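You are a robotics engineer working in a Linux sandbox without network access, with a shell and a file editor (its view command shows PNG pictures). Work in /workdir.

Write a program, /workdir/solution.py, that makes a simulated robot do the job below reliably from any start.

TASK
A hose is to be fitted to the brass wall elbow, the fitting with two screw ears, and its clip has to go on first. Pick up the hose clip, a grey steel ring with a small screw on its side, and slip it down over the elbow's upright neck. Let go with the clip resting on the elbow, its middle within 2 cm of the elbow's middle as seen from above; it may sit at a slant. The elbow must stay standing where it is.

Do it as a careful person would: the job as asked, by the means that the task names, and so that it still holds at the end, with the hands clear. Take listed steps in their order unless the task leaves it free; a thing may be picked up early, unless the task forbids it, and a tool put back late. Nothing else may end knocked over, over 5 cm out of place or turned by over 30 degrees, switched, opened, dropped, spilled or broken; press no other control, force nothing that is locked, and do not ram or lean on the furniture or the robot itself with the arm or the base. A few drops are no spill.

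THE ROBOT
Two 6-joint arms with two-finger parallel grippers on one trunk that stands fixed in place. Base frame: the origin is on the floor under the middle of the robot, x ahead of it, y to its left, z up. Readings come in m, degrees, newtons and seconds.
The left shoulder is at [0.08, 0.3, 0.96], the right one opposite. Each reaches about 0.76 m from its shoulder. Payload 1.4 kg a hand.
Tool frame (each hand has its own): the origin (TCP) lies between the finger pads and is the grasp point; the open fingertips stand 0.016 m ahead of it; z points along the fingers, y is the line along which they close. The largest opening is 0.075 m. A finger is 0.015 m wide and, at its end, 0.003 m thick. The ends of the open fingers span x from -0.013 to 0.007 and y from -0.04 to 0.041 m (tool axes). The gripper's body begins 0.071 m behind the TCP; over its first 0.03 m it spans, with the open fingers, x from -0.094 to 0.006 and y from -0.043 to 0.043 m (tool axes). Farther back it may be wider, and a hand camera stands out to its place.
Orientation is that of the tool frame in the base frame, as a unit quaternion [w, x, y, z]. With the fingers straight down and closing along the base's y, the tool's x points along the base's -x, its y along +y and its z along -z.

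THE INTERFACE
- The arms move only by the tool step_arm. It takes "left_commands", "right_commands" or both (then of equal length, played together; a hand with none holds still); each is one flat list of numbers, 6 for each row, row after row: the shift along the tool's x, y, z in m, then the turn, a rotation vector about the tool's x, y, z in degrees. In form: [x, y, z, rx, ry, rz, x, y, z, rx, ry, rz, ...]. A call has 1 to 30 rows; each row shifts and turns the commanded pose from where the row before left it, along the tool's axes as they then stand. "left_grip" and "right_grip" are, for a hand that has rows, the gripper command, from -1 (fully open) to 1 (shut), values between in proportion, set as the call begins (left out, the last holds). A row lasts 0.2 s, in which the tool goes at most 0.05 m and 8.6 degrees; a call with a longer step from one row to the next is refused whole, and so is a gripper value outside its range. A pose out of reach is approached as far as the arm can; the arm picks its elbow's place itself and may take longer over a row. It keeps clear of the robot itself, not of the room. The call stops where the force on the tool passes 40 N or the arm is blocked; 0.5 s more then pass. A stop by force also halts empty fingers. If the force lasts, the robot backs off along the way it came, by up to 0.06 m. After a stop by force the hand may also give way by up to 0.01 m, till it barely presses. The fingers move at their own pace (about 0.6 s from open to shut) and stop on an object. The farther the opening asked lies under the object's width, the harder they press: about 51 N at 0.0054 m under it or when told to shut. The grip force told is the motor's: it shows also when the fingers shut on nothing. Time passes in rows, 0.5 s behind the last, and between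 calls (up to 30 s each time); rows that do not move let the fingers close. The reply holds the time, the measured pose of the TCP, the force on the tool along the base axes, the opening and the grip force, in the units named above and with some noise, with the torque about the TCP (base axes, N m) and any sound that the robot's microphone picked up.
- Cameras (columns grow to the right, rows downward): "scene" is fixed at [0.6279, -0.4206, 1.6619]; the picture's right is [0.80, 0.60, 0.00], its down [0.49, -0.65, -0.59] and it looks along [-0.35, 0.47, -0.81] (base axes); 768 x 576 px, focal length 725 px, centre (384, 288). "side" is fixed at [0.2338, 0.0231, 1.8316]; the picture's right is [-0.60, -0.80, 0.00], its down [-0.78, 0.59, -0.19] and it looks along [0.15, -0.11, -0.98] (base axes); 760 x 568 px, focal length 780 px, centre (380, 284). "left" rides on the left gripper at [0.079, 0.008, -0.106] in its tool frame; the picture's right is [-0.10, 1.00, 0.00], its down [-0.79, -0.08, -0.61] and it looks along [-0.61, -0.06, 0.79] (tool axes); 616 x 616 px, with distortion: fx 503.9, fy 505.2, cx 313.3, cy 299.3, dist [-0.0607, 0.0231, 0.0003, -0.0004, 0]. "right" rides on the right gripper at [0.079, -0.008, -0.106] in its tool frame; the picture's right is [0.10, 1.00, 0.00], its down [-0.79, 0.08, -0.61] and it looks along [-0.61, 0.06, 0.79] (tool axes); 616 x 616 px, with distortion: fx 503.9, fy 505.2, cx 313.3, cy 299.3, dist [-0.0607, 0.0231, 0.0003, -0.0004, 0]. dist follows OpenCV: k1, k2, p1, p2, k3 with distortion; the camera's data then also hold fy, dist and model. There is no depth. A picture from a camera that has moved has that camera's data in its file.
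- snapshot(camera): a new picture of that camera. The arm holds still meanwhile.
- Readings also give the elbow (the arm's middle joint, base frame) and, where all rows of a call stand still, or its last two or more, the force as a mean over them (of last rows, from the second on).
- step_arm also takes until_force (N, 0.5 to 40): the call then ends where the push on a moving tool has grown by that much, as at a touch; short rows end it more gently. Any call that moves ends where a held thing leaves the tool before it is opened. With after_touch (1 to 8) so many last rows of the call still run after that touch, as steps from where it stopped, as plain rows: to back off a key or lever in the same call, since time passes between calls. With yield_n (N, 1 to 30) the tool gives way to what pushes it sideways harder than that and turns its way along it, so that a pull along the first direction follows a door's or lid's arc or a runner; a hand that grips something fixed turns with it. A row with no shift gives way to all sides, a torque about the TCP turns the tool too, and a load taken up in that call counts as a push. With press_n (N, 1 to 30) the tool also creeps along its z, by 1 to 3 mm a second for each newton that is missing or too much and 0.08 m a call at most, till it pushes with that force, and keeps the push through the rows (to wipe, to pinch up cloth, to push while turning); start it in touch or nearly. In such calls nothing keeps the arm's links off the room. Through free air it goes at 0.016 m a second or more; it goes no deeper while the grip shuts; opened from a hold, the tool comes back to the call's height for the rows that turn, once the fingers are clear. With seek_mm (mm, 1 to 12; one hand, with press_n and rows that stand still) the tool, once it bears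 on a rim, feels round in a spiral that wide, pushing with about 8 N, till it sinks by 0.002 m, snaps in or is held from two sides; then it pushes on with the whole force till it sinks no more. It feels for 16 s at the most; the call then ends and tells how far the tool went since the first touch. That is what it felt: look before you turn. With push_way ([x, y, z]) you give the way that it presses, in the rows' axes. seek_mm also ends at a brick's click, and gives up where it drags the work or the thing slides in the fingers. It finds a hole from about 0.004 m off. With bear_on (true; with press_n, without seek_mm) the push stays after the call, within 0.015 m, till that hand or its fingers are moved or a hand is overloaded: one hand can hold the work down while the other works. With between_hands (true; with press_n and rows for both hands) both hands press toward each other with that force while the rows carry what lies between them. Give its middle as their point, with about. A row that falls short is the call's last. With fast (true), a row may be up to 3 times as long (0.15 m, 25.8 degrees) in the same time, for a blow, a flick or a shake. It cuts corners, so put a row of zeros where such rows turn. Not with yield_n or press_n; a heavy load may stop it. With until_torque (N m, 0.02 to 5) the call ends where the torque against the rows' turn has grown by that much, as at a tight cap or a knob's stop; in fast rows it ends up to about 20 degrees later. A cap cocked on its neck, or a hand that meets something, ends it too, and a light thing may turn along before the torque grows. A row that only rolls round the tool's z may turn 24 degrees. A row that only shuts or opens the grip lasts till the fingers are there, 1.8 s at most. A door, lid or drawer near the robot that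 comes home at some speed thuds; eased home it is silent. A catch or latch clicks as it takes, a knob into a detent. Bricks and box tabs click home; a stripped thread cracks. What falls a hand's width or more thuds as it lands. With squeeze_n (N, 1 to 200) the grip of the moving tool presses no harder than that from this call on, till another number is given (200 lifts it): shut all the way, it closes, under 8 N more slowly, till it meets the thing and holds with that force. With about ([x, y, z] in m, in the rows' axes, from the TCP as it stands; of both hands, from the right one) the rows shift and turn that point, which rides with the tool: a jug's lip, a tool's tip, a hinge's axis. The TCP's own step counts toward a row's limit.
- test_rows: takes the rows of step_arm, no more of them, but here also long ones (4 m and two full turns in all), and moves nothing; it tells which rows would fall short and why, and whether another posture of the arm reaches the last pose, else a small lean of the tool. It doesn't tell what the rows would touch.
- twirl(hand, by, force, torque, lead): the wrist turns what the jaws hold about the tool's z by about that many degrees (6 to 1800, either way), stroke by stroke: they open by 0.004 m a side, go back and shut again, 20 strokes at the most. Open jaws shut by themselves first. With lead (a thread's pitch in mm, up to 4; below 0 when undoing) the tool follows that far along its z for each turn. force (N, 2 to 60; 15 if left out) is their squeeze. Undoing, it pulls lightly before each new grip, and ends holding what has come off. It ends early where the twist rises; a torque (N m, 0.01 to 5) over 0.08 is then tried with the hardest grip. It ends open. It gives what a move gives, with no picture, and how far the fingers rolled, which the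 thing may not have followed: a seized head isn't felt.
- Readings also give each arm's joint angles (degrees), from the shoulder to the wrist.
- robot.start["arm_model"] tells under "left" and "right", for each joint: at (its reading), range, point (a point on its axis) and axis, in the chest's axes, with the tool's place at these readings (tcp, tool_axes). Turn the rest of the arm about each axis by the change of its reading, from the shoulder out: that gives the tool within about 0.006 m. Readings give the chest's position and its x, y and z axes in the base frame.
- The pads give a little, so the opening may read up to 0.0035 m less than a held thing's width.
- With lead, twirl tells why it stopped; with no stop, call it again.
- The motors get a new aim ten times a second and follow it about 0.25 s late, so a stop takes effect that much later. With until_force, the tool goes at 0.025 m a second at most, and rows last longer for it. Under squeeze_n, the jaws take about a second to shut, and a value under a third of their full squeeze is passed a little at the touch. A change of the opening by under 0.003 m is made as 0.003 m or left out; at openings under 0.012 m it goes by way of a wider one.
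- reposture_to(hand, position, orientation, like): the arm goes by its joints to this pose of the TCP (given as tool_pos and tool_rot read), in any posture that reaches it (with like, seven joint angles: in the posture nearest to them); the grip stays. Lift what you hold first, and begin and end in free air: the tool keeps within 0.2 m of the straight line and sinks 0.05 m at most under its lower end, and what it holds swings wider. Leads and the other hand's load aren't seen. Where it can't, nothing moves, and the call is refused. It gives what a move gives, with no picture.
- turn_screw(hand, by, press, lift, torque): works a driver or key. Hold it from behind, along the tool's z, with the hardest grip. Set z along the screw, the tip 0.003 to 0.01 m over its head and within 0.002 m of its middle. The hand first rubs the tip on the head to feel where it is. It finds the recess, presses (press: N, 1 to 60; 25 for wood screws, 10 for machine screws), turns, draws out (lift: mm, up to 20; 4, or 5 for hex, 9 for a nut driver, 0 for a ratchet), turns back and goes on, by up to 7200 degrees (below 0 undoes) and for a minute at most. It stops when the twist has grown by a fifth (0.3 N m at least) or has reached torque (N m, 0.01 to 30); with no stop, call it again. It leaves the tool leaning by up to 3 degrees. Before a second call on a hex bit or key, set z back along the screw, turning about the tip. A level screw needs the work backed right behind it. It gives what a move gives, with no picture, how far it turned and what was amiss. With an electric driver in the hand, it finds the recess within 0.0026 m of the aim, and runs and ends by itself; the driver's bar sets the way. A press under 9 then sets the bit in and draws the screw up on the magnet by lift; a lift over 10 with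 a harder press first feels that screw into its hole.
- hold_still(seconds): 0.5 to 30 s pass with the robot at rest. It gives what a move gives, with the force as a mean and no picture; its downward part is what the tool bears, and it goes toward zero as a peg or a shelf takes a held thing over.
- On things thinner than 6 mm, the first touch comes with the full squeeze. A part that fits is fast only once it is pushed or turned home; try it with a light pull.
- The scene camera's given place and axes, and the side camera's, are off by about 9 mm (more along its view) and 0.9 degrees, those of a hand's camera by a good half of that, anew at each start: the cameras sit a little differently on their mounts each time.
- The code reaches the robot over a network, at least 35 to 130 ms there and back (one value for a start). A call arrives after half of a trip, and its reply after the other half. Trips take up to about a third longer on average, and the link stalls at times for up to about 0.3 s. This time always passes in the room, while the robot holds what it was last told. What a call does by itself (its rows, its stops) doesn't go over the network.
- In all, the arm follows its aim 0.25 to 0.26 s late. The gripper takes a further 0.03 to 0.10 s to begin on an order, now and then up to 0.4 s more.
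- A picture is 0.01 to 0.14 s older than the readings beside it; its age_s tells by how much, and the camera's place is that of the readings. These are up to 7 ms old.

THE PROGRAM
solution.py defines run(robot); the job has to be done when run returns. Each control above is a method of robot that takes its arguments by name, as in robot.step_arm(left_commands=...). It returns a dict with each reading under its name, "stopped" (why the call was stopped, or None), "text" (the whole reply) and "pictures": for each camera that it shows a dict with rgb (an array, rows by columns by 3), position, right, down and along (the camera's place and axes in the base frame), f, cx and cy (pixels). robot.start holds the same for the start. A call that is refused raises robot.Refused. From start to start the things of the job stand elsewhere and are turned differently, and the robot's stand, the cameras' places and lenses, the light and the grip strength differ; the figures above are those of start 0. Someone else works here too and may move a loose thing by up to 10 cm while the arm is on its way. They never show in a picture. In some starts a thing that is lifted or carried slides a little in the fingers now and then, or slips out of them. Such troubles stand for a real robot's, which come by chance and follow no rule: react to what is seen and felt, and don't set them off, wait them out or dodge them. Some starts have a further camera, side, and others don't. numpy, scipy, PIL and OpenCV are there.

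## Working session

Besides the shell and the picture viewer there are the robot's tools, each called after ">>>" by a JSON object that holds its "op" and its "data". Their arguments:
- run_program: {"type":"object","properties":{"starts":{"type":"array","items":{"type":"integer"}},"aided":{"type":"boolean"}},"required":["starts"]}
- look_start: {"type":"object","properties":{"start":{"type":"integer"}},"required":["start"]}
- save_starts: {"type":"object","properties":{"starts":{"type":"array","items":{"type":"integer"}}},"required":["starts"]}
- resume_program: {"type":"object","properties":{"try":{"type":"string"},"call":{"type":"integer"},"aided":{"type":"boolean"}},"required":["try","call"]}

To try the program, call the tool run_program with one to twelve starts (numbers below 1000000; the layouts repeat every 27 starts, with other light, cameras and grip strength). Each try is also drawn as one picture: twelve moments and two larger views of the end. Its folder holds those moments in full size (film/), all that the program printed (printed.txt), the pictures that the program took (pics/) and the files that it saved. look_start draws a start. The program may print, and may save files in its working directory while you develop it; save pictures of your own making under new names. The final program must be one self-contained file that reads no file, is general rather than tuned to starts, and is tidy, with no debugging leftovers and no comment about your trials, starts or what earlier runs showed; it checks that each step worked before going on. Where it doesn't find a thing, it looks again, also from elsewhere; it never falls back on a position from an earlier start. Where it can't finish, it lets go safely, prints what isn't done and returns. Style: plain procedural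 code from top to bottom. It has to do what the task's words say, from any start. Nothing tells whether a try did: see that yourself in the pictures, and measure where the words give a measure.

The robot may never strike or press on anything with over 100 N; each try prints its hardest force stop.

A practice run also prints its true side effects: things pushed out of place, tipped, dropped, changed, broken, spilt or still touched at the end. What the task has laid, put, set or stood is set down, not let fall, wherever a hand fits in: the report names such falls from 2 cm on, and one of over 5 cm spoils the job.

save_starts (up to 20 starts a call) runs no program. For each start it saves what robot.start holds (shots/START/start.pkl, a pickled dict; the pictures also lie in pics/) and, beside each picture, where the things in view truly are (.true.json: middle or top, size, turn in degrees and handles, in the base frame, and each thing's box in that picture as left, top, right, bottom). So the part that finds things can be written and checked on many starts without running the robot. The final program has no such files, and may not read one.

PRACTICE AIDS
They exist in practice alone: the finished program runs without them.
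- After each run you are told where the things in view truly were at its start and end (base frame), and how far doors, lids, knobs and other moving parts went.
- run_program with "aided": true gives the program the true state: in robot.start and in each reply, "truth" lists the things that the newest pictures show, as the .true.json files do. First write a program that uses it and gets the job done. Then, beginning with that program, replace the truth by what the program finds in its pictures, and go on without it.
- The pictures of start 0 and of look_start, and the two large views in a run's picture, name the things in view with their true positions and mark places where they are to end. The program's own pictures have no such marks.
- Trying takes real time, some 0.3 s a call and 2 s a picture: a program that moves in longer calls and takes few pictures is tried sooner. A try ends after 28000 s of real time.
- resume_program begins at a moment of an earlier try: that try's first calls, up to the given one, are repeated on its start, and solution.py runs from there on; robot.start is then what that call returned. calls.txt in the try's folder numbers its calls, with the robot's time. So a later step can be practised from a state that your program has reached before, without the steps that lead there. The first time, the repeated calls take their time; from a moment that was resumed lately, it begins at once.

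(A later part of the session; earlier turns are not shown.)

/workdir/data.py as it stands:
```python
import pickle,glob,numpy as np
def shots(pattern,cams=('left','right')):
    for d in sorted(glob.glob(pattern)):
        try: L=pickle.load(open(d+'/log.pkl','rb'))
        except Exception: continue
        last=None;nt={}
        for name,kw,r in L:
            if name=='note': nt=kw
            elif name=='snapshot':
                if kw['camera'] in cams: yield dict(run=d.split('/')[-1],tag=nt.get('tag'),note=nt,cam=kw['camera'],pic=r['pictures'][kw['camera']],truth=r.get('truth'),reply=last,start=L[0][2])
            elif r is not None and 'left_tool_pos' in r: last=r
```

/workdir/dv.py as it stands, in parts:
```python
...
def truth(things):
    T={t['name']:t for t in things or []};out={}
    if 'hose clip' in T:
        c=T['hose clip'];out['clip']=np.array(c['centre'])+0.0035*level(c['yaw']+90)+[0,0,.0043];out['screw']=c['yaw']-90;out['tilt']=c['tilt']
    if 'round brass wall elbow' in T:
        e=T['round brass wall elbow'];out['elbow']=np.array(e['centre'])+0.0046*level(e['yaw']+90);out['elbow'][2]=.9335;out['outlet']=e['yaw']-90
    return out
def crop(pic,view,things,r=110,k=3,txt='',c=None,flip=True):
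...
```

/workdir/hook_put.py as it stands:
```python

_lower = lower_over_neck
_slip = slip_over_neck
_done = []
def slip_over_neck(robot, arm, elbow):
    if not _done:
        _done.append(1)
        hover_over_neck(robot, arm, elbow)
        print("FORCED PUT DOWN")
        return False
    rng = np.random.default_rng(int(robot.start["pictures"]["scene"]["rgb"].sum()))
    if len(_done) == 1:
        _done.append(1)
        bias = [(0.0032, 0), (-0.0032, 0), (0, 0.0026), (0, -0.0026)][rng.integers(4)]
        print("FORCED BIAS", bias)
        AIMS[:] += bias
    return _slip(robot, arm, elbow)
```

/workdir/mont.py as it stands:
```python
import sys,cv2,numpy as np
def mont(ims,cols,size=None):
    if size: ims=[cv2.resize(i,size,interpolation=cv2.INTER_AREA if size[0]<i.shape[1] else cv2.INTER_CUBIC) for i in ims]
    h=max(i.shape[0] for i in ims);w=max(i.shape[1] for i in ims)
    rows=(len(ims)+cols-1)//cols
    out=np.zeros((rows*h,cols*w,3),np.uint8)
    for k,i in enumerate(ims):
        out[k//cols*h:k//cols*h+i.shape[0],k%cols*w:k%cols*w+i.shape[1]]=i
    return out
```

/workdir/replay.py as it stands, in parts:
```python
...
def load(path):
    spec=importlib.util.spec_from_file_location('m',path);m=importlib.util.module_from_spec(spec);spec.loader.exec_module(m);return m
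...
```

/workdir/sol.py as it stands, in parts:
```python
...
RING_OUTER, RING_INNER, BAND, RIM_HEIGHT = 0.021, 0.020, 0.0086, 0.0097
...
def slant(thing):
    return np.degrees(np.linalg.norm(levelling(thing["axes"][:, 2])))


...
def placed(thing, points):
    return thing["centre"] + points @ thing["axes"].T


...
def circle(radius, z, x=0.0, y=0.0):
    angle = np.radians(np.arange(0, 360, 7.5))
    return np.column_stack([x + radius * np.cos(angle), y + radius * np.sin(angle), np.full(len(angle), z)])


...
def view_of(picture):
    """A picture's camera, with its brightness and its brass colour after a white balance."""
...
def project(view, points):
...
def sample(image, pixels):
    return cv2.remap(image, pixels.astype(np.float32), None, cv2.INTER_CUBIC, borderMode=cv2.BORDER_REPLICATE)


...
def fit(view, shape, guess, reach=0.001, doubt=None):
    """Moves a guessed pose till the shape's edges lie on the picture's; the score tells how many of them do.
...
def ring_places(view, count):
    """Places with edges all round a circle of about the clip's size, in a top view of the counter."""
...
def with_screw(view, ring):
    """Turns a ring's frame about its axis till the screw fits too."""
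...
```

>>> {"op": "run_program", "data": {"starts": [57,59,63,74,76,79], "aided": true}}

```text
start 57: the program ran to its end; ended at 188 s after 153 calls; force stops 0; side effects: none; picture: runs/018_start57/film.png
truly, at the start (base frame, m): hose clip middle [0.472, 0.122, 0.906], turned -79.0 degrees; round brass wall elbow middle [0.617, 0.194, 0.917], turned -7.0 degrees; right door of the left cupboard middle [0.429, 0.251, 0.505], turned to 0.0 degrees (shut 0.0, open 108.0); left door of the right cupboard middle [0.429, -0.151, 0.505], turned to 0.0 degrees (shut 0.0, open 108.0)
truly, at the end (base frame, m): hose clip middle [0.618, 0.196, 0.919], turned -86.0 degrees; round brass wall elbow middle [0.622, 0.193, 0.917], turned -9.0 degrees; short copper tube middle [0.516, -0.645, 0.912], turned -92.0 degrees; short copper tube middle [0.488, -0.68, 0.912], turned -88.0 degrees; tube tray middle [0.53, -0.66, 0.911], turned -90.0 degrees; long copper tube middle [0.544, -0.666, 0.912], turned -89.0 degrees; long copper tube middle [0.572, -0.66, 0.912], turned -90.0 degrees
truly, parts that move: right door of the left cupboard turns from 0 (shut) to 108 (open) degrees: 0 at the start, 0 to 0 on the way, 0 at the end; left door of the right cupboard turns from 0 (shut) to 108 (open) degrees: 0 at the start, 0 to 0 on the way, 0 at the end
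[10] Reaching for the clip with the left hand. | [40] FORCED PUT DOWN | [40] The clip cannot be fitted as it is held; setting it dow | [56] Reaching for the clip with the left hand. | [80] FORCED BIAS (0.0032, 0) | [152] The clip rests round the neck, 1 mm off its middle. | [153] Done.

start 59: the program ran to its end; ended at 178 s after 158 calls; force stops 0; side effects: none; picture: runs/018_start59/film.png
truly, at the start (base frame, m): hose clip middle [0.653, -0.308, 0.906], turned -169.0 degrees; round brass wall elbow middle [0.591, -0.084, 0.917], turned -114.0 degrees; left door of the right cupboard middle [0.479, -0.201, 0.505], turned to 0.0 degrees (shut 0.0, open 108.0); right door of the left cupboard middle [0.479, 0.201, 0.505], turned to 0.0 degrees (shut 0.0, open 108.0); copper coupling middle [0.775, -0.144, 0.909], turned -90.0 degrees; tee bin middle [0.785, 0.425, 0.926], turned -90.0 degrees; copper coupling middle [0.751, -0.088, 0.909], turned -67.0 degrees; scale power key middle [0.785, -0.43, 0.947], slid to -0.0 (shut 0.0, open 0.002); copper coupling middle [0.773, -0.12, 0.909], turned 178.0 degrees; copper coupling middle [0.739, -0.053, 0.909], turned -113.0 degrees; copper coupling middle [0.81, -0.194, 0.909], turned -93.0 degrees; copper coupling middle [0.774, -0.097, 0.909], turned -90.0 degrees; copper coupling middle [0.797, -0.147, 0.909], turned -71.0 degrees; tare key middle [0.785, -0.475, 0.947], slid to -0.0 (shut 0.0, open 0.002); short copper tube middle [0.566, -0.695, 0.912], turned -92.0 degrees; copper coupling middle [0.757, -0.059, 0.909], turned -111.0 degrees
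truly, at the end (base frame, m): hose clip middle [0.592, -0.083, 0.92], turned -163.0 degrees; round brass wall elbow middle [0.591, -0.084, 0.917], turned -114.0 degrees
truly, parts that move: left door of the right cupboard turns from 0 (shut) to 108 (open) degrees: 0 at the start, 0 to 0 on the way, 0 at the end; right door of the left cupboard turns from 0 (shut) to 108 (open) degrees: 0 at the start, 0 to 0 on the way, 0 at the end; scale power key slides from 0 (shut) to 2 (open) mm: -0 at the start, -0 to -0 on the way, -0 at the end; tare key slides from 0 (shut) to 2 (open) mm: -0 at the start, -0 to -0 on the way, -0 at the end; sample key slides from 0 (shut) to 2 (open) mm: -0 at the start, -0 to -0 on the way, -0 at the end
[11] Reaching for the clip with the right hand. | [35] FORCED PUT DOWN | [35] The clip cannot be fitted as it is held; setting it dow | [51] Reaching for the clip with the right hand. | [72] FORCED BIAS (0.0032, 0) | [156] The clip rests round the neck, 2 mm off its middle. | [158] Done.

start 63: the program ran to its end; ended at 88 s after 49 calls; force stops 0; side effects: none; picture: runs/018_start63/film.png
truly, at the start (base frame, m): hose clip middle [0.492, 0.077, 0.906], turned 139.0 degrees; round brass wall elbow middle [0.606, 0.266, 0.917], turned 149.0 degrees; right door of the left cupboard middle [0.479, 0.201, 0.505], turned to 0.0 degrees (shut 0.0, open 108.0); left door of the right cupboard middle [0.479, -0.201, 0.505], turned to 0.0 degrees (shut 0.0, open 108.0); copper coupling middle [0.775, -0.144, 0.909], turned -90.0 degrees; tee bin middle [0.785, 0.425, 0.926], turned -90.0 degrees; scale power key middle [0.785, -0.43, 0.947], slid to -0.0 (shut 0.0, open 0.002); copper coupling middle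 [0.751, -0.088, 0.909], turned -67.0 degrees; copper coupling middle [0.773, -0.12, 0.909], turned 178.0 degrees; copper coupling middle [0.739, -0.053, 0.909], turned -113.0 degrees; copper coupling middle [0.81, -0.194, 0.909], turned -93.0 degrees; tare key middle [0.785, -0.475, 0.947], slid to -0.0 (shut 0.0, open 0.002); copper coupling middle [0.797, -0.147, 0.909], turned -71.0 degrees; copper coupling middle [0.774, -0.097, 0.909], turned -90.0 degrees; copper coupling middle [0.757, -0.059, 0.909], turned -111.0 degrees; copper slip coupling middle [0.819, -0.167, 0.909], turned -163.0 degrees
truly, at the end (base frame, m): hose clip middle [0.492, 0.077, 0.906], turned 139.0 degrees; round brass wall elbow middle [0.606, 0.266, 0.917], turned 149.0 degrees
truly, parts that move: right door of the left cupboard turns from 0 (shut) to 108 (open) degrees: 0 at the start, 0 to 0 on the way, 0 at the end; left door of the right cupboard turns from 0 (shut) to 108 (open) degrees: 0 at the start, 0 to 0 on the way, 0 at the end; scale power key slides from 0 (shut) to 2 (open) mm: -0 at the start, -0 to -0 on the way, -0 at the end; tare key slides from 0 (shut) to 2 (open) mm: -0 at the start, -0 to -0 on the way, -0 at the end; sample key slides from 0 (shut) to 2 (open) mm: -0 at the start, -0 to -0 on the way, -0 at the end
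[49] Not done: the clip was not found, and it is not seen on

start 74: the program ran to its end; ended at 191 s after 149 calls; force stops 0; side effects: none; picture: runs/018_start74/film.png
truly, at the start (base frame, m): hose clip middle [0.433, -0.13, 0.906], turned -5.0 degrees; round brass wall elbow middle [0.536, -0.196, 0.917], turned -160.0 degrees; right door of the left cupboard middle [0.429, 0.201, 0.505], turned to 0.0 degrees (shut 0.0, open 108.0); left door of the right cupboard middle [0.429, -0.201, 0.505], turned to 0.0 degrees (shut 0.0, open 108.0); tee bin middle [0.735, 0.425, 0.926], turned -90.0 degrees; copper coupling middle [0.725, -0.144, 0.909], turned -90.0 degrees; copper coupling middle [0.701, -0.088, 0.909], turned -67.0 degrees; short copper tube middle [0.516, -0.695, 0.912], turned -92.0 degrees
truly, at the end (base frame, m): hose clip middle [0.539, -0.202, 0.916], turned 13.0 degrees; round brass wall elbow middle [0.536, -0.196, 0.917], turned -160.0 degrees; short copper tube middle [0.516, -0.695, 0.912], turned -92.0 degrees
truly, parts that move: right door of the left cupboard turns from 0 (shut) to 108 (open) degrees: 0 at the start, 0 to 0 on the way, 0 at the end; left door of the right cupboard turns from 0 (shut) to 108 (open) degrees: 0 at the start, 0 to 0 on the way, 0 at the end
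[10] Reaching for the clip with the right hand. | [33] The clip is not in the fingers. | [42] Reaching for the clip with the right hand. | [68] FORCED PUT DOWN | [68] The clip cannot be fitted as it is held; setting it dow | [84] Reaching for the clip with the right hand. | [110] FORCED BIAS (-0.0032, 0) | [146] The clip rests round the neck, 1 mm off its middle. | [149] Done.

start 76: the program ran to its end; ended at 192 s after 134 calls; force stops 0; side effects: none; picture: runs/018_start76/film.png
truly, at the start (base frame, m): hose clip middle [0.461, -0.11, 0.906], turned 27.0 degrees; round brass wall elbow middle [0.392, -0.073, 0.917], turned 79.0 degrees; copper coupling middle [0.651, -0.138, 0.909], turned -67.0 degrees; copper coupling middle [0.675, -0.194, 0.909], turned -90.0 degrees; tee bin middle [0.685, 0.375, 0.926], turned -90.0 degrees; copper coupling middle [0.639, -0.103, 0.909], turned -113.0 degrees; copper coupling middle [0.673, -0.17, 0.909], turned 178.0 degrees; left door of the right cupboard middle [0.379, -0.251, 0.505], turned to 0.0 degrees (shut 0.0, open 108.0); copper coupling middle [0.674, -0.147, 0.909], turned -90.0 degrees; copper coupling middle [0.657, -0.109, 0.909], turned -111.0 degrees; copper coupling middle [0.697, -0.197, 0.909], turned -71.0 degrees; copper coupling middle [0.71, -0.244, 0.909], turned -93.0 degrees; copper coupling middle [0.675, -0.116, 0.909], turned -112.0 degrees; right door of the left cupboard middle [0.379, 0.151, 0.505], turned to 0.0 degrees (shut 0.0, open 108.0); copper coupling middle [0.66, -0.08, 0.909], turned -109.0 degrees; copper slip coupling middle [0.719, -0.217, 0.909], turned -163.0 degrees
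truly, at the end (base frame, m): hose clip middle [0.388, -0.073, 0.919], turned 11.0 degrees; round brass wall elbow middle [0.39, -0.07, 0.917], turned 79.0 degrees; tee bin middle [0.685, 0.375, 0.926], turned -90.0 degrees; bench rag middle [0.466, 0.708, 0.901], its own corners [[0.363, 0.842, 0.901], [0.359, 0.585, 0.901], [0.561, 0.578, 0.901], [0.566, 0.834, 0.902]], 100% lying open; scale power key middle [0.685, -0.48, 0.947], slid to -0.0 (shut 0.0, open 0.002); copper coupling middle [0.675, -0.194, 0.909], turned -90.0 degrees; copper coupling middle [0.651, -0.138, 0.909], turned -67.0 degrees; copper coupling middle [0.673, -0.17, 0.909], turned 178.0 degrees; copper coupling middle [0.639, -0.103, 0.909], turned -113.0 degrees; tare key middle [0.685, -0.525, 0.947], slid to -0.0 (shut 0.0, open 0.002)
truly, parts that move: left door of the right cupboard turns from 0 (shut) to 108 (open) degrees: 0 at the start, 0 to 0 on the way, 0 at the end; right door of the left cupboard turns from 0 (shut) to 108 (open) degrees: 0 at the start, 0 to 0 on the way, 0 at the end; scale power key slides from 0 (shut) to 2 (open) mm: -0 at the start, -0 to -0 on the way, -0 at the end; tare key slides from 0 (shut) to 2 (open) mm: -0 at the start, -0 to -0 on the way, -0 at the end
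[10] Reaching for the clip with the left hand. | [13] The clip is not where it was, or the way to it is block | [13] Reaching for the clip with the left hand. | [33] FORCED PUT DOWN | [33] The clip cannot be fitted as it is held; setting it dow | [51] Reaching for the clip with the left hand. | [69] FORCED BIAS (-0.0032, 0) | [133] The clip rests round the neck, 2 mm off its middle. | [134] Done.

start 79: the program ran to its end; ended at 187 s after 139 calls; force stops 0; side effects: none; picture: runs/018_start79/film.png
truly, at the start (base frame, m): hose clip middle [0.449, 0.055, 0.906], turned -64.0 degrees; round brass wall elbow middle [0.447, 0.127, 0.917], turned 79.0 degrees; short copper tube middle [0.466, -0.645, 0.912], turned -92.0 degrees; right door of the left cupboard middle [0.379, 0.251, 0.505], turned to 0.0 degrees (shut 0.0, open 108.0); tube tray middle [0.48, -0.66, 0.911], turned -90.0 degrees; left door of the right cupboard middle [0.379, -0.151, 0.505], turned to 0.0 degrees (shut 0.0, open 108.0); tee bin middle [0.685, 0.475, 0.926], turned -90.0 degrees; copper coupling middle [0.675, -0.094, 0.909], turned -90.0 degrees; copper coupling middle [0.673, -0.07, 0.909], turned 178.0 degrees; copper coupling middle [0.71, -0.144, 0.909], turned -93.0 degrees; copper coupling middle [0.651, -0.038, 0.909], turned -67.0 degrees; copper coupling middle [0.697, -0.097, 0.909], turned -71.0 degrees; copper slip coupling middle [0.668, 0.047, 0.909], turned -110.0 degrees; copper coupling middle [0.685, 0.071, 0.909], turned -176.0 degrees; copper coupling middle [0.674, -0.047, 0.909], turned -90.0 degrees; copper coupling middle [0.639, -0.003, 0.909], turned -113.0 degrees
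truly, at the end (base frame, m): hose clip middle [0.44, 0.125, 0.915], turned 144.0 degrees; round brass wall elbow middle [0.445, 0.128, 0.917], turned 78.0 degrees; short copper tube middle [0.466, -0.645, 0.912], turned -92.0 degrees; tube tray middle [0.48, -0.66, 0.911], turned -90.0 degrees; scale power key middle [0.685, -0.38, 0.947], slid to -0.0 (shut 0.0, open 0.002); tare key middle [0.685, -0.425, 0.947], slid to -0.0 (shut 0.0, open 0.002); sample key middle [0.685, -0.472, 0.947], slid to -0.0 (shut 0.0, open 0.002); tee bin middle [0.685, 0.475, 0.926], turned -90.0 degrees
truly, parts that move: right door of the left cupboard turns from 0 (shut) to 108 (open) degrees: 0 at the start, 0 to 0 on the way, 0 at the end; left door of the right cupboard turns from 0 (shut) to 108 (open) degrees: 0 at the start, 0 to 0 on the way, 0 at the end; scale power key slides from 0 (shut) to 2 (open) mm: -0 at the start, -0 to -0 on the way, -0 at the end; tare key slides from 0 (shut) to 2 (open) mm: -0 at the start, -0 to -0 on the way, -0 at the end; sample key slides from 0 (shut) to 2 (open) mm: -0 at the start, -0 to -0 on the way, -0 at the end
[10] Reaching for the clip with the left hand. | [35] FORCED PUT DOWN | [35] The clip cannot be fitted as it is held; setting it dow | [53] Reaching for the clip with the left hand. | [74] FORCED BIAS (-0.0032, 0) | [77] The clip is not in the fingers. | [87] Reaching for the clip with the left hand. | [138] The clip rests round the neck, 4 mm off its middle. | [139] Done.
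```

```bash
cd /workdir && export OMP_NUM_THREADS=1; cat > t56.py <<'E'
from dv import *
import sys,sol
d='runs/'+sys.argv[1];L=pickle.load(open(d+'/log.pkl','rb'))
ims=[]
for i,(n,kw,r) in enumerate(L):
    if n!='snapshot' or (len(sys.argv)>2 and str(i) not in sys.argv[2:]): continue
    cam=kw['camera'];pic=r['pictures'][cam];v=view_of(pic);T=truth(r.get('truth'))
    if cam in('left','right'): v['doubt']=(.02,.015,.1,.3)
    if 'clip' not in T: continue
    px=project(v,T['clip'])
    P=ring_places(v,6);rings=[fit(v,ring_edges,{'centre':p,'axes':np.eye(3)},.002) for p in P]
    dd=[np.linalg.norm(project(v,r_['centre'])-px) for r_ in rings];k=int(np.argmin(dd));g=rings[k]
    wall=placed(g,circle(RING_OUTER,-BAND/2));near=wall[np.argsort(np.linalg.norm(wall-v['eye'],axis=1))[:24]]
    ws=with_screw(v,g)
    print(i,cam,px.round(),'nearest cand',k,round(dd[k]),'ring',round(g['score'],2),'best other',round(max([r_['score'] for r_,e in zip(rings,dd) if e>dd[k]+10]+[0]),2),'warm',np.median(sample(v['warm'],project(v,near)[None])).round(2),'screw',round(ws['score'],2))
    ims.append(crop(pic,v,[],r=100 if cam in('left','right') else 50,k=2 if cam in('left','right') else 4,txt=f"{i} {cam}",c=px.round(),flip=cam in('left','right')))
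cv2.imwrite('v/a.png',mont(ims[:8],4))
E
python t56.py 018_start63
```

```text
6 side [395. 289.] nearest cand 0 4 ring 0.62 best other 0.32 warm 0.01 screw 0.67
8 left [-254.    2.] nearest cand 10 498 ring 0.1 best other 0.31 warm 0.01 screw 0.12
9 side [395. 289.] nearest cand 1 4 ring 0.62 best other 0.32 warm 0.01 screw 0.68
11 left [326. 161.] nearest cand 0 6 ring 0.77 best other 0.28 warm 0.18 screw 0.72
12 scene [416. 294.] nearest cand 0 14 ring 0.65 best other 0.38 warm 0.17 screw 0.72
15 right [ 2317. -1711.] nearest cand 22 2473 ring 0.08 best other 0.1 warm -0.02 screw 0.09
17 side [395. 289.] nearest cand 0 4 ring 0.62 best other 0.36 warm 0.02 screw 0.67
19 left [320. 153.] nearest cand 0 7 ring 0.75 best other 0.3 warm 0.18 screw 0.71
20 scene [416. 294.] nearest cand 0 14 ring 0.66 best other 0.39 warm 0.16 screw 0.72
23 right [ 2317. -1711.] nearest cand 5 2436 ring 0.08 best other 0.12 warm -0.01 screw 0.08
25 right [594. 116.] nearest cand 14 21 ring 0.17 best other 0.54 warm 0.09 screw 0.14
27 right [964.  98.] nearest cand 2 467 ring 0.08 best other 0.2 warm -0.14 screw 0.11
29 right [776. 223.] nearest cand 9 249 ring 0.16 best other 0.24 warm 0.06 screw 0.15
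31 right [437. 250.] nearest cand 4 13 ring 0.19 best other 0.33 warm 0.06 screw 0.2
34 left [286. 185.] nearest cand 1 7 ring 0.22 best other 0.3 warm 0.08 screw 0.22
36 left [-14. 184.] nearest cand 15 29 ring 0.24 best other 0.41 warm 0.08 screw 0.23
38 left [-1698. -1714.] nearest cand 17 2627 ring 0.15 best other 0.24 warm -0.94 screw 0.15
40 left [-175.   45.] nearest cand 10 403 ring 0.13 best other 0.33 warm 0.02 screw 0.13
42 left [151.   3.] nearest cand 12 7 ring 0.72 best other 0.26 warm 0.03 screw 0.68
44 left [313. 129.] nearest cand 0 7 ring 0.78 best other 0.28 warm 0.18 screw 0.73
46 left [-542.  -50.] nearest cand 29 683 ring 0.24 best other 0.28 warm -0.01 screw 0.25
48 left [-284.    0.] nearest cand 13 465 ring 0.2 best other 0.29 warm -0.0 screw 0.24
```

View /workdir/v/a.png

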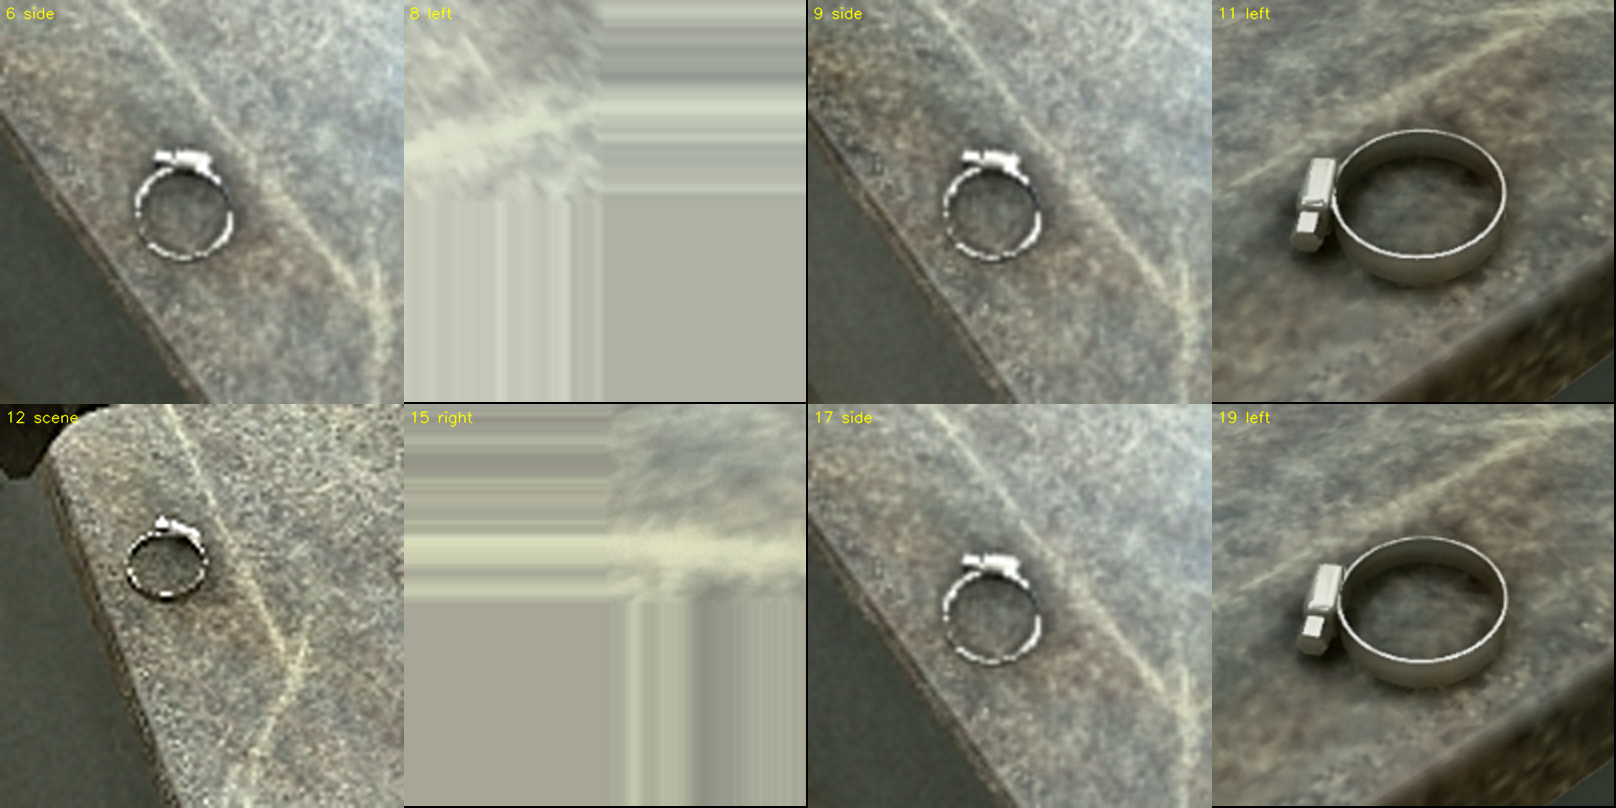

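>>> {"op": "save_starts", "data": {"starts": [200,201,202,203,204,205,206,207,208,209,210,211,212,213,214,215,216,217,218,219]}}

```text
shots/200: start.pkl, pics/000_scene.true.json, pics/000_right.true.json, pics/000_left.true.json, pics/000_side.true.json
shots/201: start.pkl, pics/000_scene.true.json, pics/000_right.true.json, pics/000_left.true.json, pics/000_side.true.json
shots/202: start.pkl, pics/000_scene.true.json, pics/000_right.true.json, pics/000_left.true.json, pics/000_side.true.json
shots/203: start.pkl, pics/000_scene.true.json, pics/000_right.true.json, pics/000_left.true.json, pics/000_side.true.json
shots/204: start.pkl, pics/000_scene.true.json, pics/000_right.true.json, pics/000_left.true.json, pics/000_side.true.json
shots/205: start.pkl, pics/000_scene.true.json, pics/000_right.true.json, pics/000_left.true.json, pics/000_side.true.json
shots/206: start.pkl, pics/000_scene.true.json, pics/000_right.true.json, pics/000_left.true.json, pics/000_side.true.json
shots/207: start.pkl, pics/000_scene.true.json, pics/000_right.true.json, pics/000_left.true.json, pics/000_side.true.json
shots/208: start.pkl, pics/000_scene.true.json, pics/000_right.true.json, pics/000_left.true.json, pics/000_side.true.json
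shots/209: start.pkl, pics/000_scene.true.json, pics/000_right.true.json, pics/000_left.true.json, pics/000_side.true.json
shots/210: start.pkl, pics/000_scene.true.json, pics/000_right.true.json, pics/000_left.true.json, pics/000_side.true.json
shots/211: start.pkl, pics/000_scene.true.json, pics/000_right.true.json, pics/000_left.true.json, pics/000_side.true.json
shots/212: start.pkl, pics/000_scene.true.json, pics/000_right.true.json, pics/000_left.true.json, pics/000_side.true.json
shots/213: start.pkl, pics/000_scene.true.json, pics/000_right.true.json, pics/000_left.true.json, pics/000_side.true.json
shots/214: start.pkl, pics/000_scene.true.json, pics/000_right.true.json, pics/000_left.true.json, pics/000_side.true.json
shots/215: start.pkl, pics/000_scene.true.json, pics/000_right.true.json, pics/000_left.true.json, pics/000_side.true.json
shots/216: start.pkl, pics/000_scene.true.json, pics/000_right.true.json, pics/000_left.true.json, pics/000_side.true.json
shots/217: start.pkl, pics/000_scene.true.json, pics/000_right.true.json, pics/000_left.true.json, pics/000_side.true.json
shots/218: start.pkl, pics/000_scene.true.json, pics/000_right.true.json, pics/000_left.true.json, pics/000_side.true.json
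shots/219: start.pkl, pics/000_scene.true.json, pics/000_right.true.json, pics/000_left.true.json, pics/000_side.true.json
```

```bash
cd /workdir && export OMP_NUM_THREADS=1; cat > t57.py <<'E'
from dv import *
import sys,json
part=int(sys.argv[1]);out=[]
def frames():
    for n in sorted(glob.glob('shots/*/start.pkl'))[part::2]:
        St=pickle.load(open(n,'rb'))
        for cam in('scene','side'):
            if cam not in St['pictures']: continue
            d=json.load(open(glob.glob(n[:-9]+f'pics/*{cam}.true.json')[0]))
            yield n[:-10],0,cam,St['pictures'][cam],(d if isinstance(d,list) else d['things'])
    for d in sorted(glob.glob('runs/01[2-9]*')+glob.glob('runs/007*'))[part::2]:
        try: L=pickle.load(open(d+'/log.pkl','rb'))
        except Exception: continue
        last=None
        for i,(n,kw,r) in enumerate(L):
            if n!='snapshot': last=r or last;continue
            cam=kw['camera']
            if cam in('left','right') and (last[cam+'_grip_width']<.07 or last[cam+'_tool_pos'][2]<.975): continue
            yield d,i,cam,r['pictures'][cam],r.get('truth')
for d,i,cam,pic,tr in frames():
    v=view_of(pic);T=truth(tr)
    if cam in('left','right'): v['doubt']=(.02,.015,.1,.3)
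    px=project(v,T['clip']) if 'clip' in T else np.array([-1e4,0])
    flat='clip' in T and T['clip'][2]<.912 and (T['tilt']<8 or T['tilt']>170)
    rad=v['focal'][0]*.021/np.linalg.norm(T['clip']-v['eye']) if 'clip' in T else 0
    P=ring_places(v,6);rings=[fit(v,ring_edges,{'centre':p,'axes':np.eye(3)},.002) for p in P]
    C=[]
    for k,g in enumerate(rings):
        if g['score']<.27: continue
        if any(np.linalg.norm(g['centre']-c[4])<.002 for c in C): continue
        wall=placed(g,circle(RING_OUTER,-BAND/2));near=wall[np.argsort(np.linalg.norm(wall-v['eye'],axis=1))[:24]]
        ws=with_screw(v,g)
        C.append((np.linalg.norm(project(v,g['centre'])-px)/max(rad,1),g['score'],float(np.median(sample(v['warm'],project(v,near)[None]))),ws['score'],g['centre'],slant(ws),k%6))
    out.append(dict(d=d,i=i,cam=cam,px=px,flat=flat,rad=rad,C=C,shape=v['grey'].shape))
pickle.dump(out,open(f'v/rings{part}.pkl','wb'))
E
(timeout 560 python t57.py 0 & timeout 560 python t57.py 1; wait); ls -la v/rings*
```

```text
-rw-r--r-- 1 agent agent 212572968 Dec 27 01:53 v/rings.pkl
-rw-r--r-- 1 agent agent    251213 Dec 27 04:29 v/rings0.pkl
-rw-r--r-- 1 agent agent    249473 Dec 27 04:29 v/rings1.pkl
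```

```bash
cd /workdir && cat > t58.py <<'E'
import pickle,numpy as np
np.set_printoptions(precision=2,suppress=True,linewidth=200)
F=pickle.load(open('v/rings0.pkl','rb'))+pickle.load(open('v/rings1.pkl','rb'))
for name,cams in(('hand',('left','right')),('side',('side',)),('scene',('scene',))):
    T=[];N=[];miss=[]
    for f in F:
        if f['cam'] not in cams: continue
        lim=(0.6 if name=='hand' else 1.5)
        t=[c for c in f['C'] if c[0]<lim]
        x,y=f['px']
        good=f['flat'] and (name!='hand' or (150<x<470 and 60<y<260))
        if t and f['flat']: 
            b=max(t,key=lambda c:c[1])
            if good: T.append((b[1],b[2],b[3],b[5],b[6],f))
        elif good: miss.append(f)
        N+=[(c[1],c[2],c[3],c[5],f) for c in f['C'] if c[0]>2.5]
    A=np.array([t[:5] for t in T]);B=np.array([n[:4] for n in N])
    print(name,len(T),'miss',len(miss),[(m['d'][-11:],m['i']) for m in miss][:12])
    q=[0,1,5,50,95,99,100]
    for k,l in enumerate(('ring','warm','screw','slant','rank')): print('  ',l,np.percentile(A[:,k],q))
    print('   low',[(t[5]['d'][-11:],t[5]['i'],round(t[0],2),round(t[2],2)) for t in sorted(T,key=lambda t:t[2])[:6]])
    for lo,hi in((-9,.1),(.1,.15),(.15,.2),(.2,.25),(.25,.3),(.3,.4),(.4,9)):
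        m=(B[:,1]>=lo)&(B[:,1]<hi)&(B[:,3]<12)
        print('   false warm',lo,hi,m.sum(),'screw top',np.sort(B[m,2])[::-1][:5],'ring top',np.sort(B[m,0])[::-1][:3],'| true',((A[:,1]>=lo)&(A[:,1]<hi)).sum())
E
python t58.py
```

```text
hand 179 miss 72 [('07_start110', 6), ('07_start112', 6), ('07_start112', 10), ('012_start14', 8), ('/012_start8', 7), ('/012_start8', 11), ('013_start15', 12), ('013_start15', 14), ('013_start15', 30), ('013_start15', 32), ('013_start15', 50), ('013_start15', 52)]
   ring [0.27 0.29 0.38 0.67 0.78 0.81 0.83]
   warm [-0.09 -0.08 -0.06  0.03  0.15  0.18  0.18]
   screw [0.25 0.29 0.38 0.66 0.74 0.75 0.78]
   slant [ 0.52  0.58  0.91  3.16  5.82  9.39 12.33]
   rank [0.   0.   0.   0.   1.   2.22 3.  ]
   low [('/012_start4', 14, np.float64(0.29), np.float64(0.25)), ('015_start16', 121, np.float64(0.31), np.float64(0.27)), ('016_start42', 14, np.float64(0.28), np.float64(0.3)), ('07_start113', 10, np.float64(0.32), np.float64(0.3)), ('015_start15', 10, np.float64(0.27), np.float64(0.3)), ('017_start58', 12, np.float64(0.32), np.float64(0.32))]
   false warm -9 0.1 557 screw top [0.49 0.48 0.46 0.46 0.44] ring top [0.41 0.41 0.4 ] | true 159
   false warm 0.1 0.15 44 screw top [0.4  0.39 0.38 0.38 0.38] ring top [0.38 0.37 0.37] | true 13
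   false warm 0.15 0.2 78 screw top [0.42 0.4  0.4  0.4  0.39] ring top [0.4  0.38 0.38] | true 7
   false warm 0.2 0.25 215 screw top [0.49 0.46 0.44 0.43 0.43] ring top [0.43 0.42 0.42] | true 0
   false warm 0.25 0.3 184 screw top [0.48 0.47 0.47 0.47 0.45] ring top [0.43 0.42 0.41] | true 0
   false warm 0.3 0.4 110 screw top [0.45 0.45 0.45 0.44 0.44] ring top [0.42 0.42 0.42] | true 0
   false warm 0.4 9 58 screw top [0.43 0.42 0.41 0.41 0.41] ring top [0.41 0.4  0.4 ] | true 0
side 169 miss 31 [('/012_start6', 36), ('/012_start8', 8), ('013_start15', 27), ('013_start15', 47), ('013_start15', 67), ('013_start15', 85), ('013_start15', 105), ('013_start15', 127), ('013_start15', 149), ('013_start15', 169), ('013_start15', 189), ('013_start17', 8)]
   ring [0.33 0.35 0.47 0.68 0.8  0.81 0.82]
   warm [-0.12 -0.1  -0.08 -0.03  0.03  0.07  0.17]
   screw [0.37 0.38 0.49 0.7  0.79 0.8  0.82]
   slant [0.14 0.15 0.24 1.04 2.36 2.73 4.14]
   rank [0.   0.   0.   0.   0.   1.64 3.  ]
   low [('016_start41', 8, np.float64(0.35), np.float64(0.37)), ('017_start61', 8, np.float64(0.33), np.float64(0.37)), ('016_start40', 19, np.float64(0.34), np.float64(0.38)), ('012_start12', 9, np.float64(0.47), np.float64(0.4)), ('018_start76', 8, np.float64(0.48), np.float64(0.42)), ('018_start74', 82, np.float64(0.38), np.float64(0.43))]
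   false warm -9 0.1 318 screw top [0.42 0.42 0.42 0.42 0.42] ring top [0.43 0.42 0.42] | true 168
   false warm 0.1 0.15 26 screw top [0.39 0.37 0.35 0.34 0.34] ring top [0.38 0.34 0.34] | true 0
   false warm 0.15 0.2 12 screw top [0.4  0.4  0.39 0.35 0.35] ring top [0.38 0.36 0.36] | true 1
   false warm 0.2 0.25 1 screw top [0.34] ring top [0.29] | true 0
   false warm 0.25 0.3 10 screw top [0.39 0.38 0.38 0.38 0.38] ring top [0.35 0.35 0.33] | true 0
   false warm 0.3 0.4 7 screw top [0.39 0.39 0.38 0.38 0.37] ring top [0.36 0.36 0.36] | true 0
   false warm 0.4 9 0 screw top [] ring top [] | true 0
scene 97 miss 7 [('shots/32', 0), ('07_start116', 16), ('013_start19', 9), ('013_start21', 9), ('shots/207', 0), ('shots/33', 0), ('07_start119', 16)]
   ring [0.36 0.39 0.46 0.64 0.74 0.76 0.77]
   warm [-0.17 -0.15 -0.11  0.01  0.15  0.21  0.22]
   screw [0.35 0.42 0.48 0.65 0.77 0.78 0.79]
   slant [0.13 0.36 0.65 1.62 2.89 3.39 3.46]
   rank [0.   0.   0.   0.   3.   4.04 5.  ]
   low [('07_start112', 16, np.float64(0.41), np.float64(0.35)), ('07_start109', 16, np.float64(0.39), np.float64(0.42)), ('07_start114', 16, np.float64(0.36), np.float64(0.43)), ('shots/17', 0, np.float64(0.45), np.float64(0.47)), ('shots/219', 0, np.float64(0.46), np.float64(0.47)), ('013_start17', 9, np.float64(0.47), np.float64(0.48))]
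   false warm -9 0.1 142 screw top [0.48 0.47 0.46 0.46 0.46] ring top [0.47 0.47 0.46] | true 89
   false warm 0.1 0.15 5 screw top [0.37 0.35 0.33 0.3  0.3 ] ring top [0.36 0.35 0.34] | true 3
   false warm 0.15 0.2 1 screw top [0.32] ring top [0.31] | true 3
   false warm 0.2 0.25 1 screw top [0.39] ring top [0.31] | true 2
   false warm 0.25 0.3 1 screw top [0.32] ring top [0.28] | true 0
   false warm 0.3 0.4 0 screw top [] ring top [] | true 0
   false warm 0.4 9 0 screw top [] ring top [] | true 0
```

```bash
cd /workdir && export OMP_NUM_THREADS=1; cat > t59.py <<'E'
from dv import *
F=pickle.load(open('v/rings0.pkl','rb'))+pickle.load(open('v/rings1.pkl','rb'))
def pic_of(f):
    return pickle.load(open(f['d']+'/log.pkl','rb'))[f['i']][2]['pictures'][f['cam']]
H=[f for f in F if f['cam'] in('left','right')]
miss=[f for f in H if f['flat'] and 215<f['px'][0]<410 and 60<f['px'][1]<260 and max([c[3] for c in f['C'] if c[0]<.6]+[0])<.45]
ok=[f for f in H if f['flat'] and 215<f['px'][0]<410 and 60<f['px'][1]<260]
print(len(miss),len(ok),[(m['d'][5:].replace('_start','.'),m['i']) for m in miss])
seen=set();sel=[]
for m in miss:
    if m['d'] not in seen: seen.add(m['d']);sel.append(m)
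ims=[]
for f in sel[:18]:
    pic=pic_of(f);ims.append(crop(pic,None,[],r=130,k=1,txt=f"{f['d'][5:]} {f['i']} {max([c[3] for c in f['C'] if c[0]<.6]+[0]):.2f}",c=f['px'].round()))
N=sorted([(c[3],k,j) for k,f in enumerate(H) for j,c in enumerate(f['C']) if c[0]>2.5 and c[5]<12],reverse=True)[:12]
for s,k,j in N:
    f=H[k];c=f['C'][j];pic=pic_of(f);v=view_of(pic)
    ims.append(crop(pic,v,[(ring_edges,{'centre':c[4],'axes':np.eye(3)})],r=130,k=1,txt=f"F {f['d'][5:]} {f['i']} {s:.2f} w{c[2]:.2f}",c=project(v,c[4]).round()))
cv2.imwrite('v/a.png',mont(ims,6))
E
python t59.py
```

```text
77 237 [('007.110', 6), ('007.110', 10), ('007.112', 6), ('007.112', 10), ('007.118', 6), ('012.8', 7), ('012.8', 11), ('013.15', 12), ('013.15', 14), ('013.15', 30), ('013.15', 32), ('013.15', 50), ('013.15', 52), ('013.15', 70), ('013.15', 72), ('013.15', 88), ('013.15', 90), ('013.15', 108), ('013.15', 110), ('013.15', 130), ('013.15', 132), ('013.15', 152), ('013.15', 154), ('013.15', 172), ('013.15', 174), ('013.15', 192), ('013.15', 194), ('013.15', 196), ('013.17', 7), ('013.17', 13), ('013.17', 22), ('013.17', 24), ('013.19', 13), ('013.23', 49), ('013.23', 58), ('013.23', 60), ('015.15', 10), ('016.42', 14), ('016.44', 8), ('016.44', 11), ('016.44', 13), ('016.44', 15), ('016.44', 17), ('017.65', 13), ('018.57', 10), ('018.57', 12), ('018.57', 56), ('018.57', 58), ('018.57', 60), ('018.76', 13), ('018.76', 15), ('018.76', 54), ('018.76', 56), ('007.111', 6), ('007.113', 6), ('007.113', 10), ('007.115', 6), ('012.4', 12), ('012.4', 14), ('012.4', 16), ('013.24', 11), ('013.24', 13), ('015.16', 121), ('015.5', 12), ('015.5', 14), ('015.5', 16), ('017.55', 55), ('017.55', 59), ('017.55', 63), ('017.58', 12), ('017.61', 48), ('017.61', 50), ('017.61', 52), ('017.66', 81), ('017.66', 83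), ('017.66', 85), ('018.79', 84)]
```

View /workdir/v/a.png

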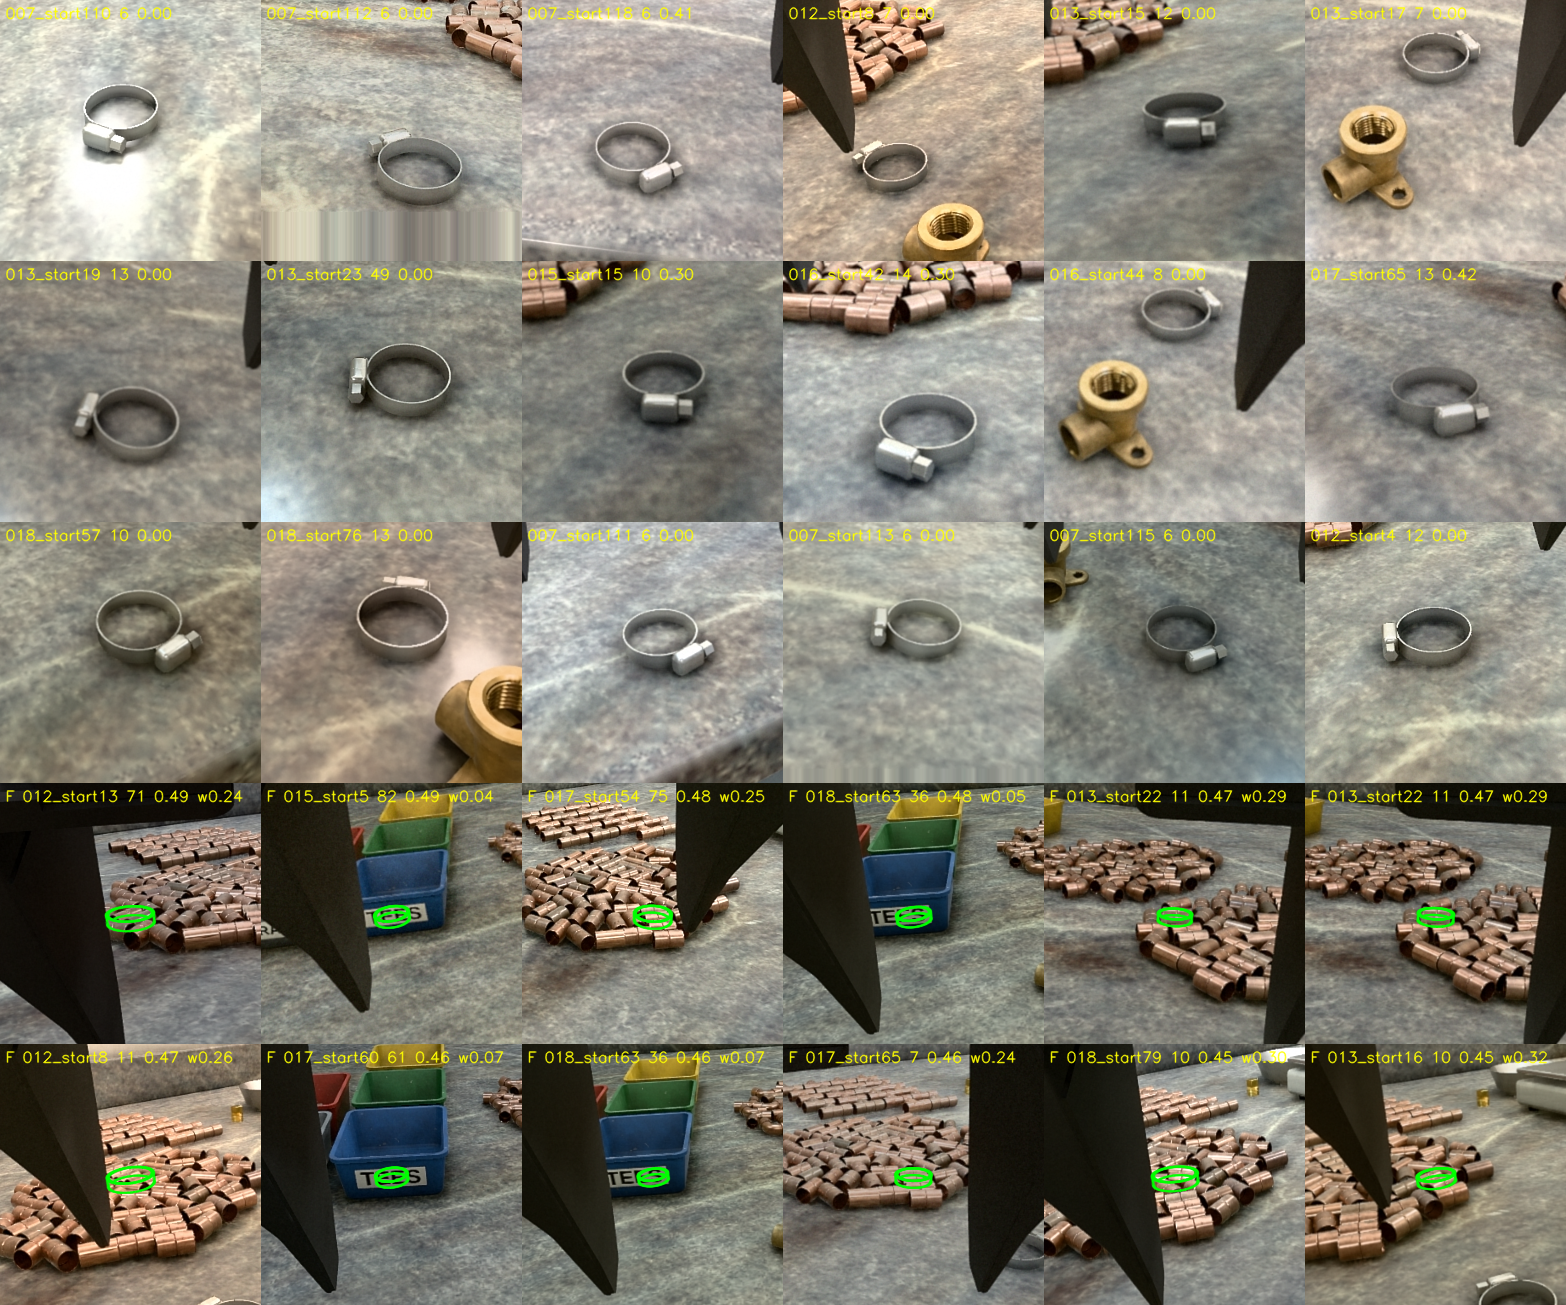

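```bash
cd /workdir && export OMP_NUM_THREADS=1; sed -i "s/lim=(0.6 if name=='hand' else 1.5)/lim=2.2/; s/(150<x<470 and 60<y<260)/(215<x<410 and 70<y<260)/; s/round(t\[0\],2),round(t\[2\],2)/float(round(t[0],2)),float(round(t[2],2))/" t58.py; python t58.py | grep -v "false warm"; python - <<'E'
import pickle,numpy as np
F=pickle.load(open('/workdir/v/rings0.pkl','rb'))+pickle.load(open('/workdir/v/rings1.pkl','rb'))
# false candidates by apparent distance
import sys; sys.path.insert(0,'/workdir')
rows=[]
for f in F:
    if f['cam'] not in('left','right'): continue
    for c in f['C']:
        if c[0]>2.5 and c[3]>.38 and c[5]<12: rows.append((c[3],c[2],*c[4],min(np.hypot(c[4][0]-.08,abs(c[4][1])-.3),9)))
rows=np.array(rows);np.set_printoptions(precision=2,suppress=True)
print(len(rows));print(rows[np.argsort(rows[:,5])][:15])
E
```

```text
hand 234 miss 3 [('016_start44', 8), ('016_start44', 11), ('016_start44', 13)]
   ring [0.31 0.36 0.41 0.67 0.78 0.81 0.83]
   warm [-0.09 -0.07 -0.06  0.01  0.13  0.18  0.18]
   screw [0.27 0.34 0.44 0.65 0.74 0.78 0.82]
   slant [0.15 0.47 0.85 3.21 5.72 7.17 8.88]
   rank [0. 0. 0. 0. 0. 1. 1.]
   low [('015_start16', 121, 0.31, 0.27), ('016_start44', 15, 0.36, 0.33), ('013_start17', 7, 0.34, 0.34), ('016_start44', 17, 0.38, 0.35), ('013_start17', 13, 0.37, 0.36), ('017_start65', 13, 0.38, 0.42)]
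side 169 miss 31 [('/012_start6', 36), ('/012_start8', 8), ('013_start15', 27), ('013_start15', 47), ('013_start15', 67), ('013_start15', 85), ('013_start15', 105), ('013_start15', 127), ('013_start15', 149), ('013_start15', 169), ('013_start15', 189), ('013_start17', 8)]
   ring [0.33 0.35 0.47 0.68 0.8  0.81 0.82]
   warm [-0.12 -0.1  -0.08 -0.03  0.03  0.07  0.17]
   screw [0.37 0.38 0.49 0.7  0.79 0.8  0.82]
   slant [0.14 0.15 0.24 1.04 2.36 2.73 4.14]
   rank [0.   0.   0.   0.   0.   1.64 3.  ]
   low [('016_start41', 8, 0.35, 0.37), ('017_start61', 8, 0.33, 0.37), ('016_start40', 19, 0.34, 0.38), ('012_start12', 9, 0.47, 0.4), ('018_start76', 8, 0.48, 0.42), ('018_start74', 82, 0.38, 0.43)]
scene 99 miss 5 [('shots/32', 0), ('013_start19', 9), ('013_start21', 9), ('shots/207', 0), ('07_start119', 16)]
   ring [0.36 0.39 0.46 0.64 0.74 0.76 0.77]
   warm [-0.17 -0.15 -0.1   0.01  0.15  0.21  0.22]
   screw [0.35 0.42 0.48 0.65 0.77 0.78 0.79]
   slant [0.13 0.37 0.65 1.62 3.13 3.42 3.46]
   rank [0.   0.   0.   0.   3.   4.02 5.  ]
   low [('07_start112', 16, 0.41, 0.35), ('07_start109', 16, 0.39, 0.42), ('07_start114', 16, 0.36, 0.43), ('shots/17', 0, 0.45, 0.47), ('shots/219', 0, 0.46, 0.47), ('013_start17', 9, 0.47, 0.48)]
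197
[[ 0.44  0.01  0.6  -0.26  0.95  0.53]
 [ 0.4   0.08  0.66  0.15  0.92  0.6 ]
 [ 0.38  0.08  0.7   0.12  0.93  0.65]
 [ 0.41  0.21  0.69 -0.08  0.93  0.65]
 [ 0.4   0.26  0.68  0.04  0.93  0.65]
 [ 0.4   0.23  0.7  -0.09  0.94  0.66]
 [ 0.39  0.03  0.73  0.17  0.92  0.66]
 [ 0.44 -0.46  0.73  0.42  0.91  0.66]
 [ 0.38  0.29  0.69 -0.05  0.93  0.66]
 [ 0.39 -0.57  0.74  0.38  0.91  0.67]
 [ 0.41  0.42  0.72 -0.12  0.91  0.67]
 [ 0.4   0.25  0.71 -0.09  0.93  0.67]
 [ 0.39  0.28  0.68 -0.    0.94  0.67]
 [ 0.41  0.42  0.73 -0.12  0.91  0.67]
 [ 0.42  0.23  0.7  -0.06  0.94  0.67]]
```

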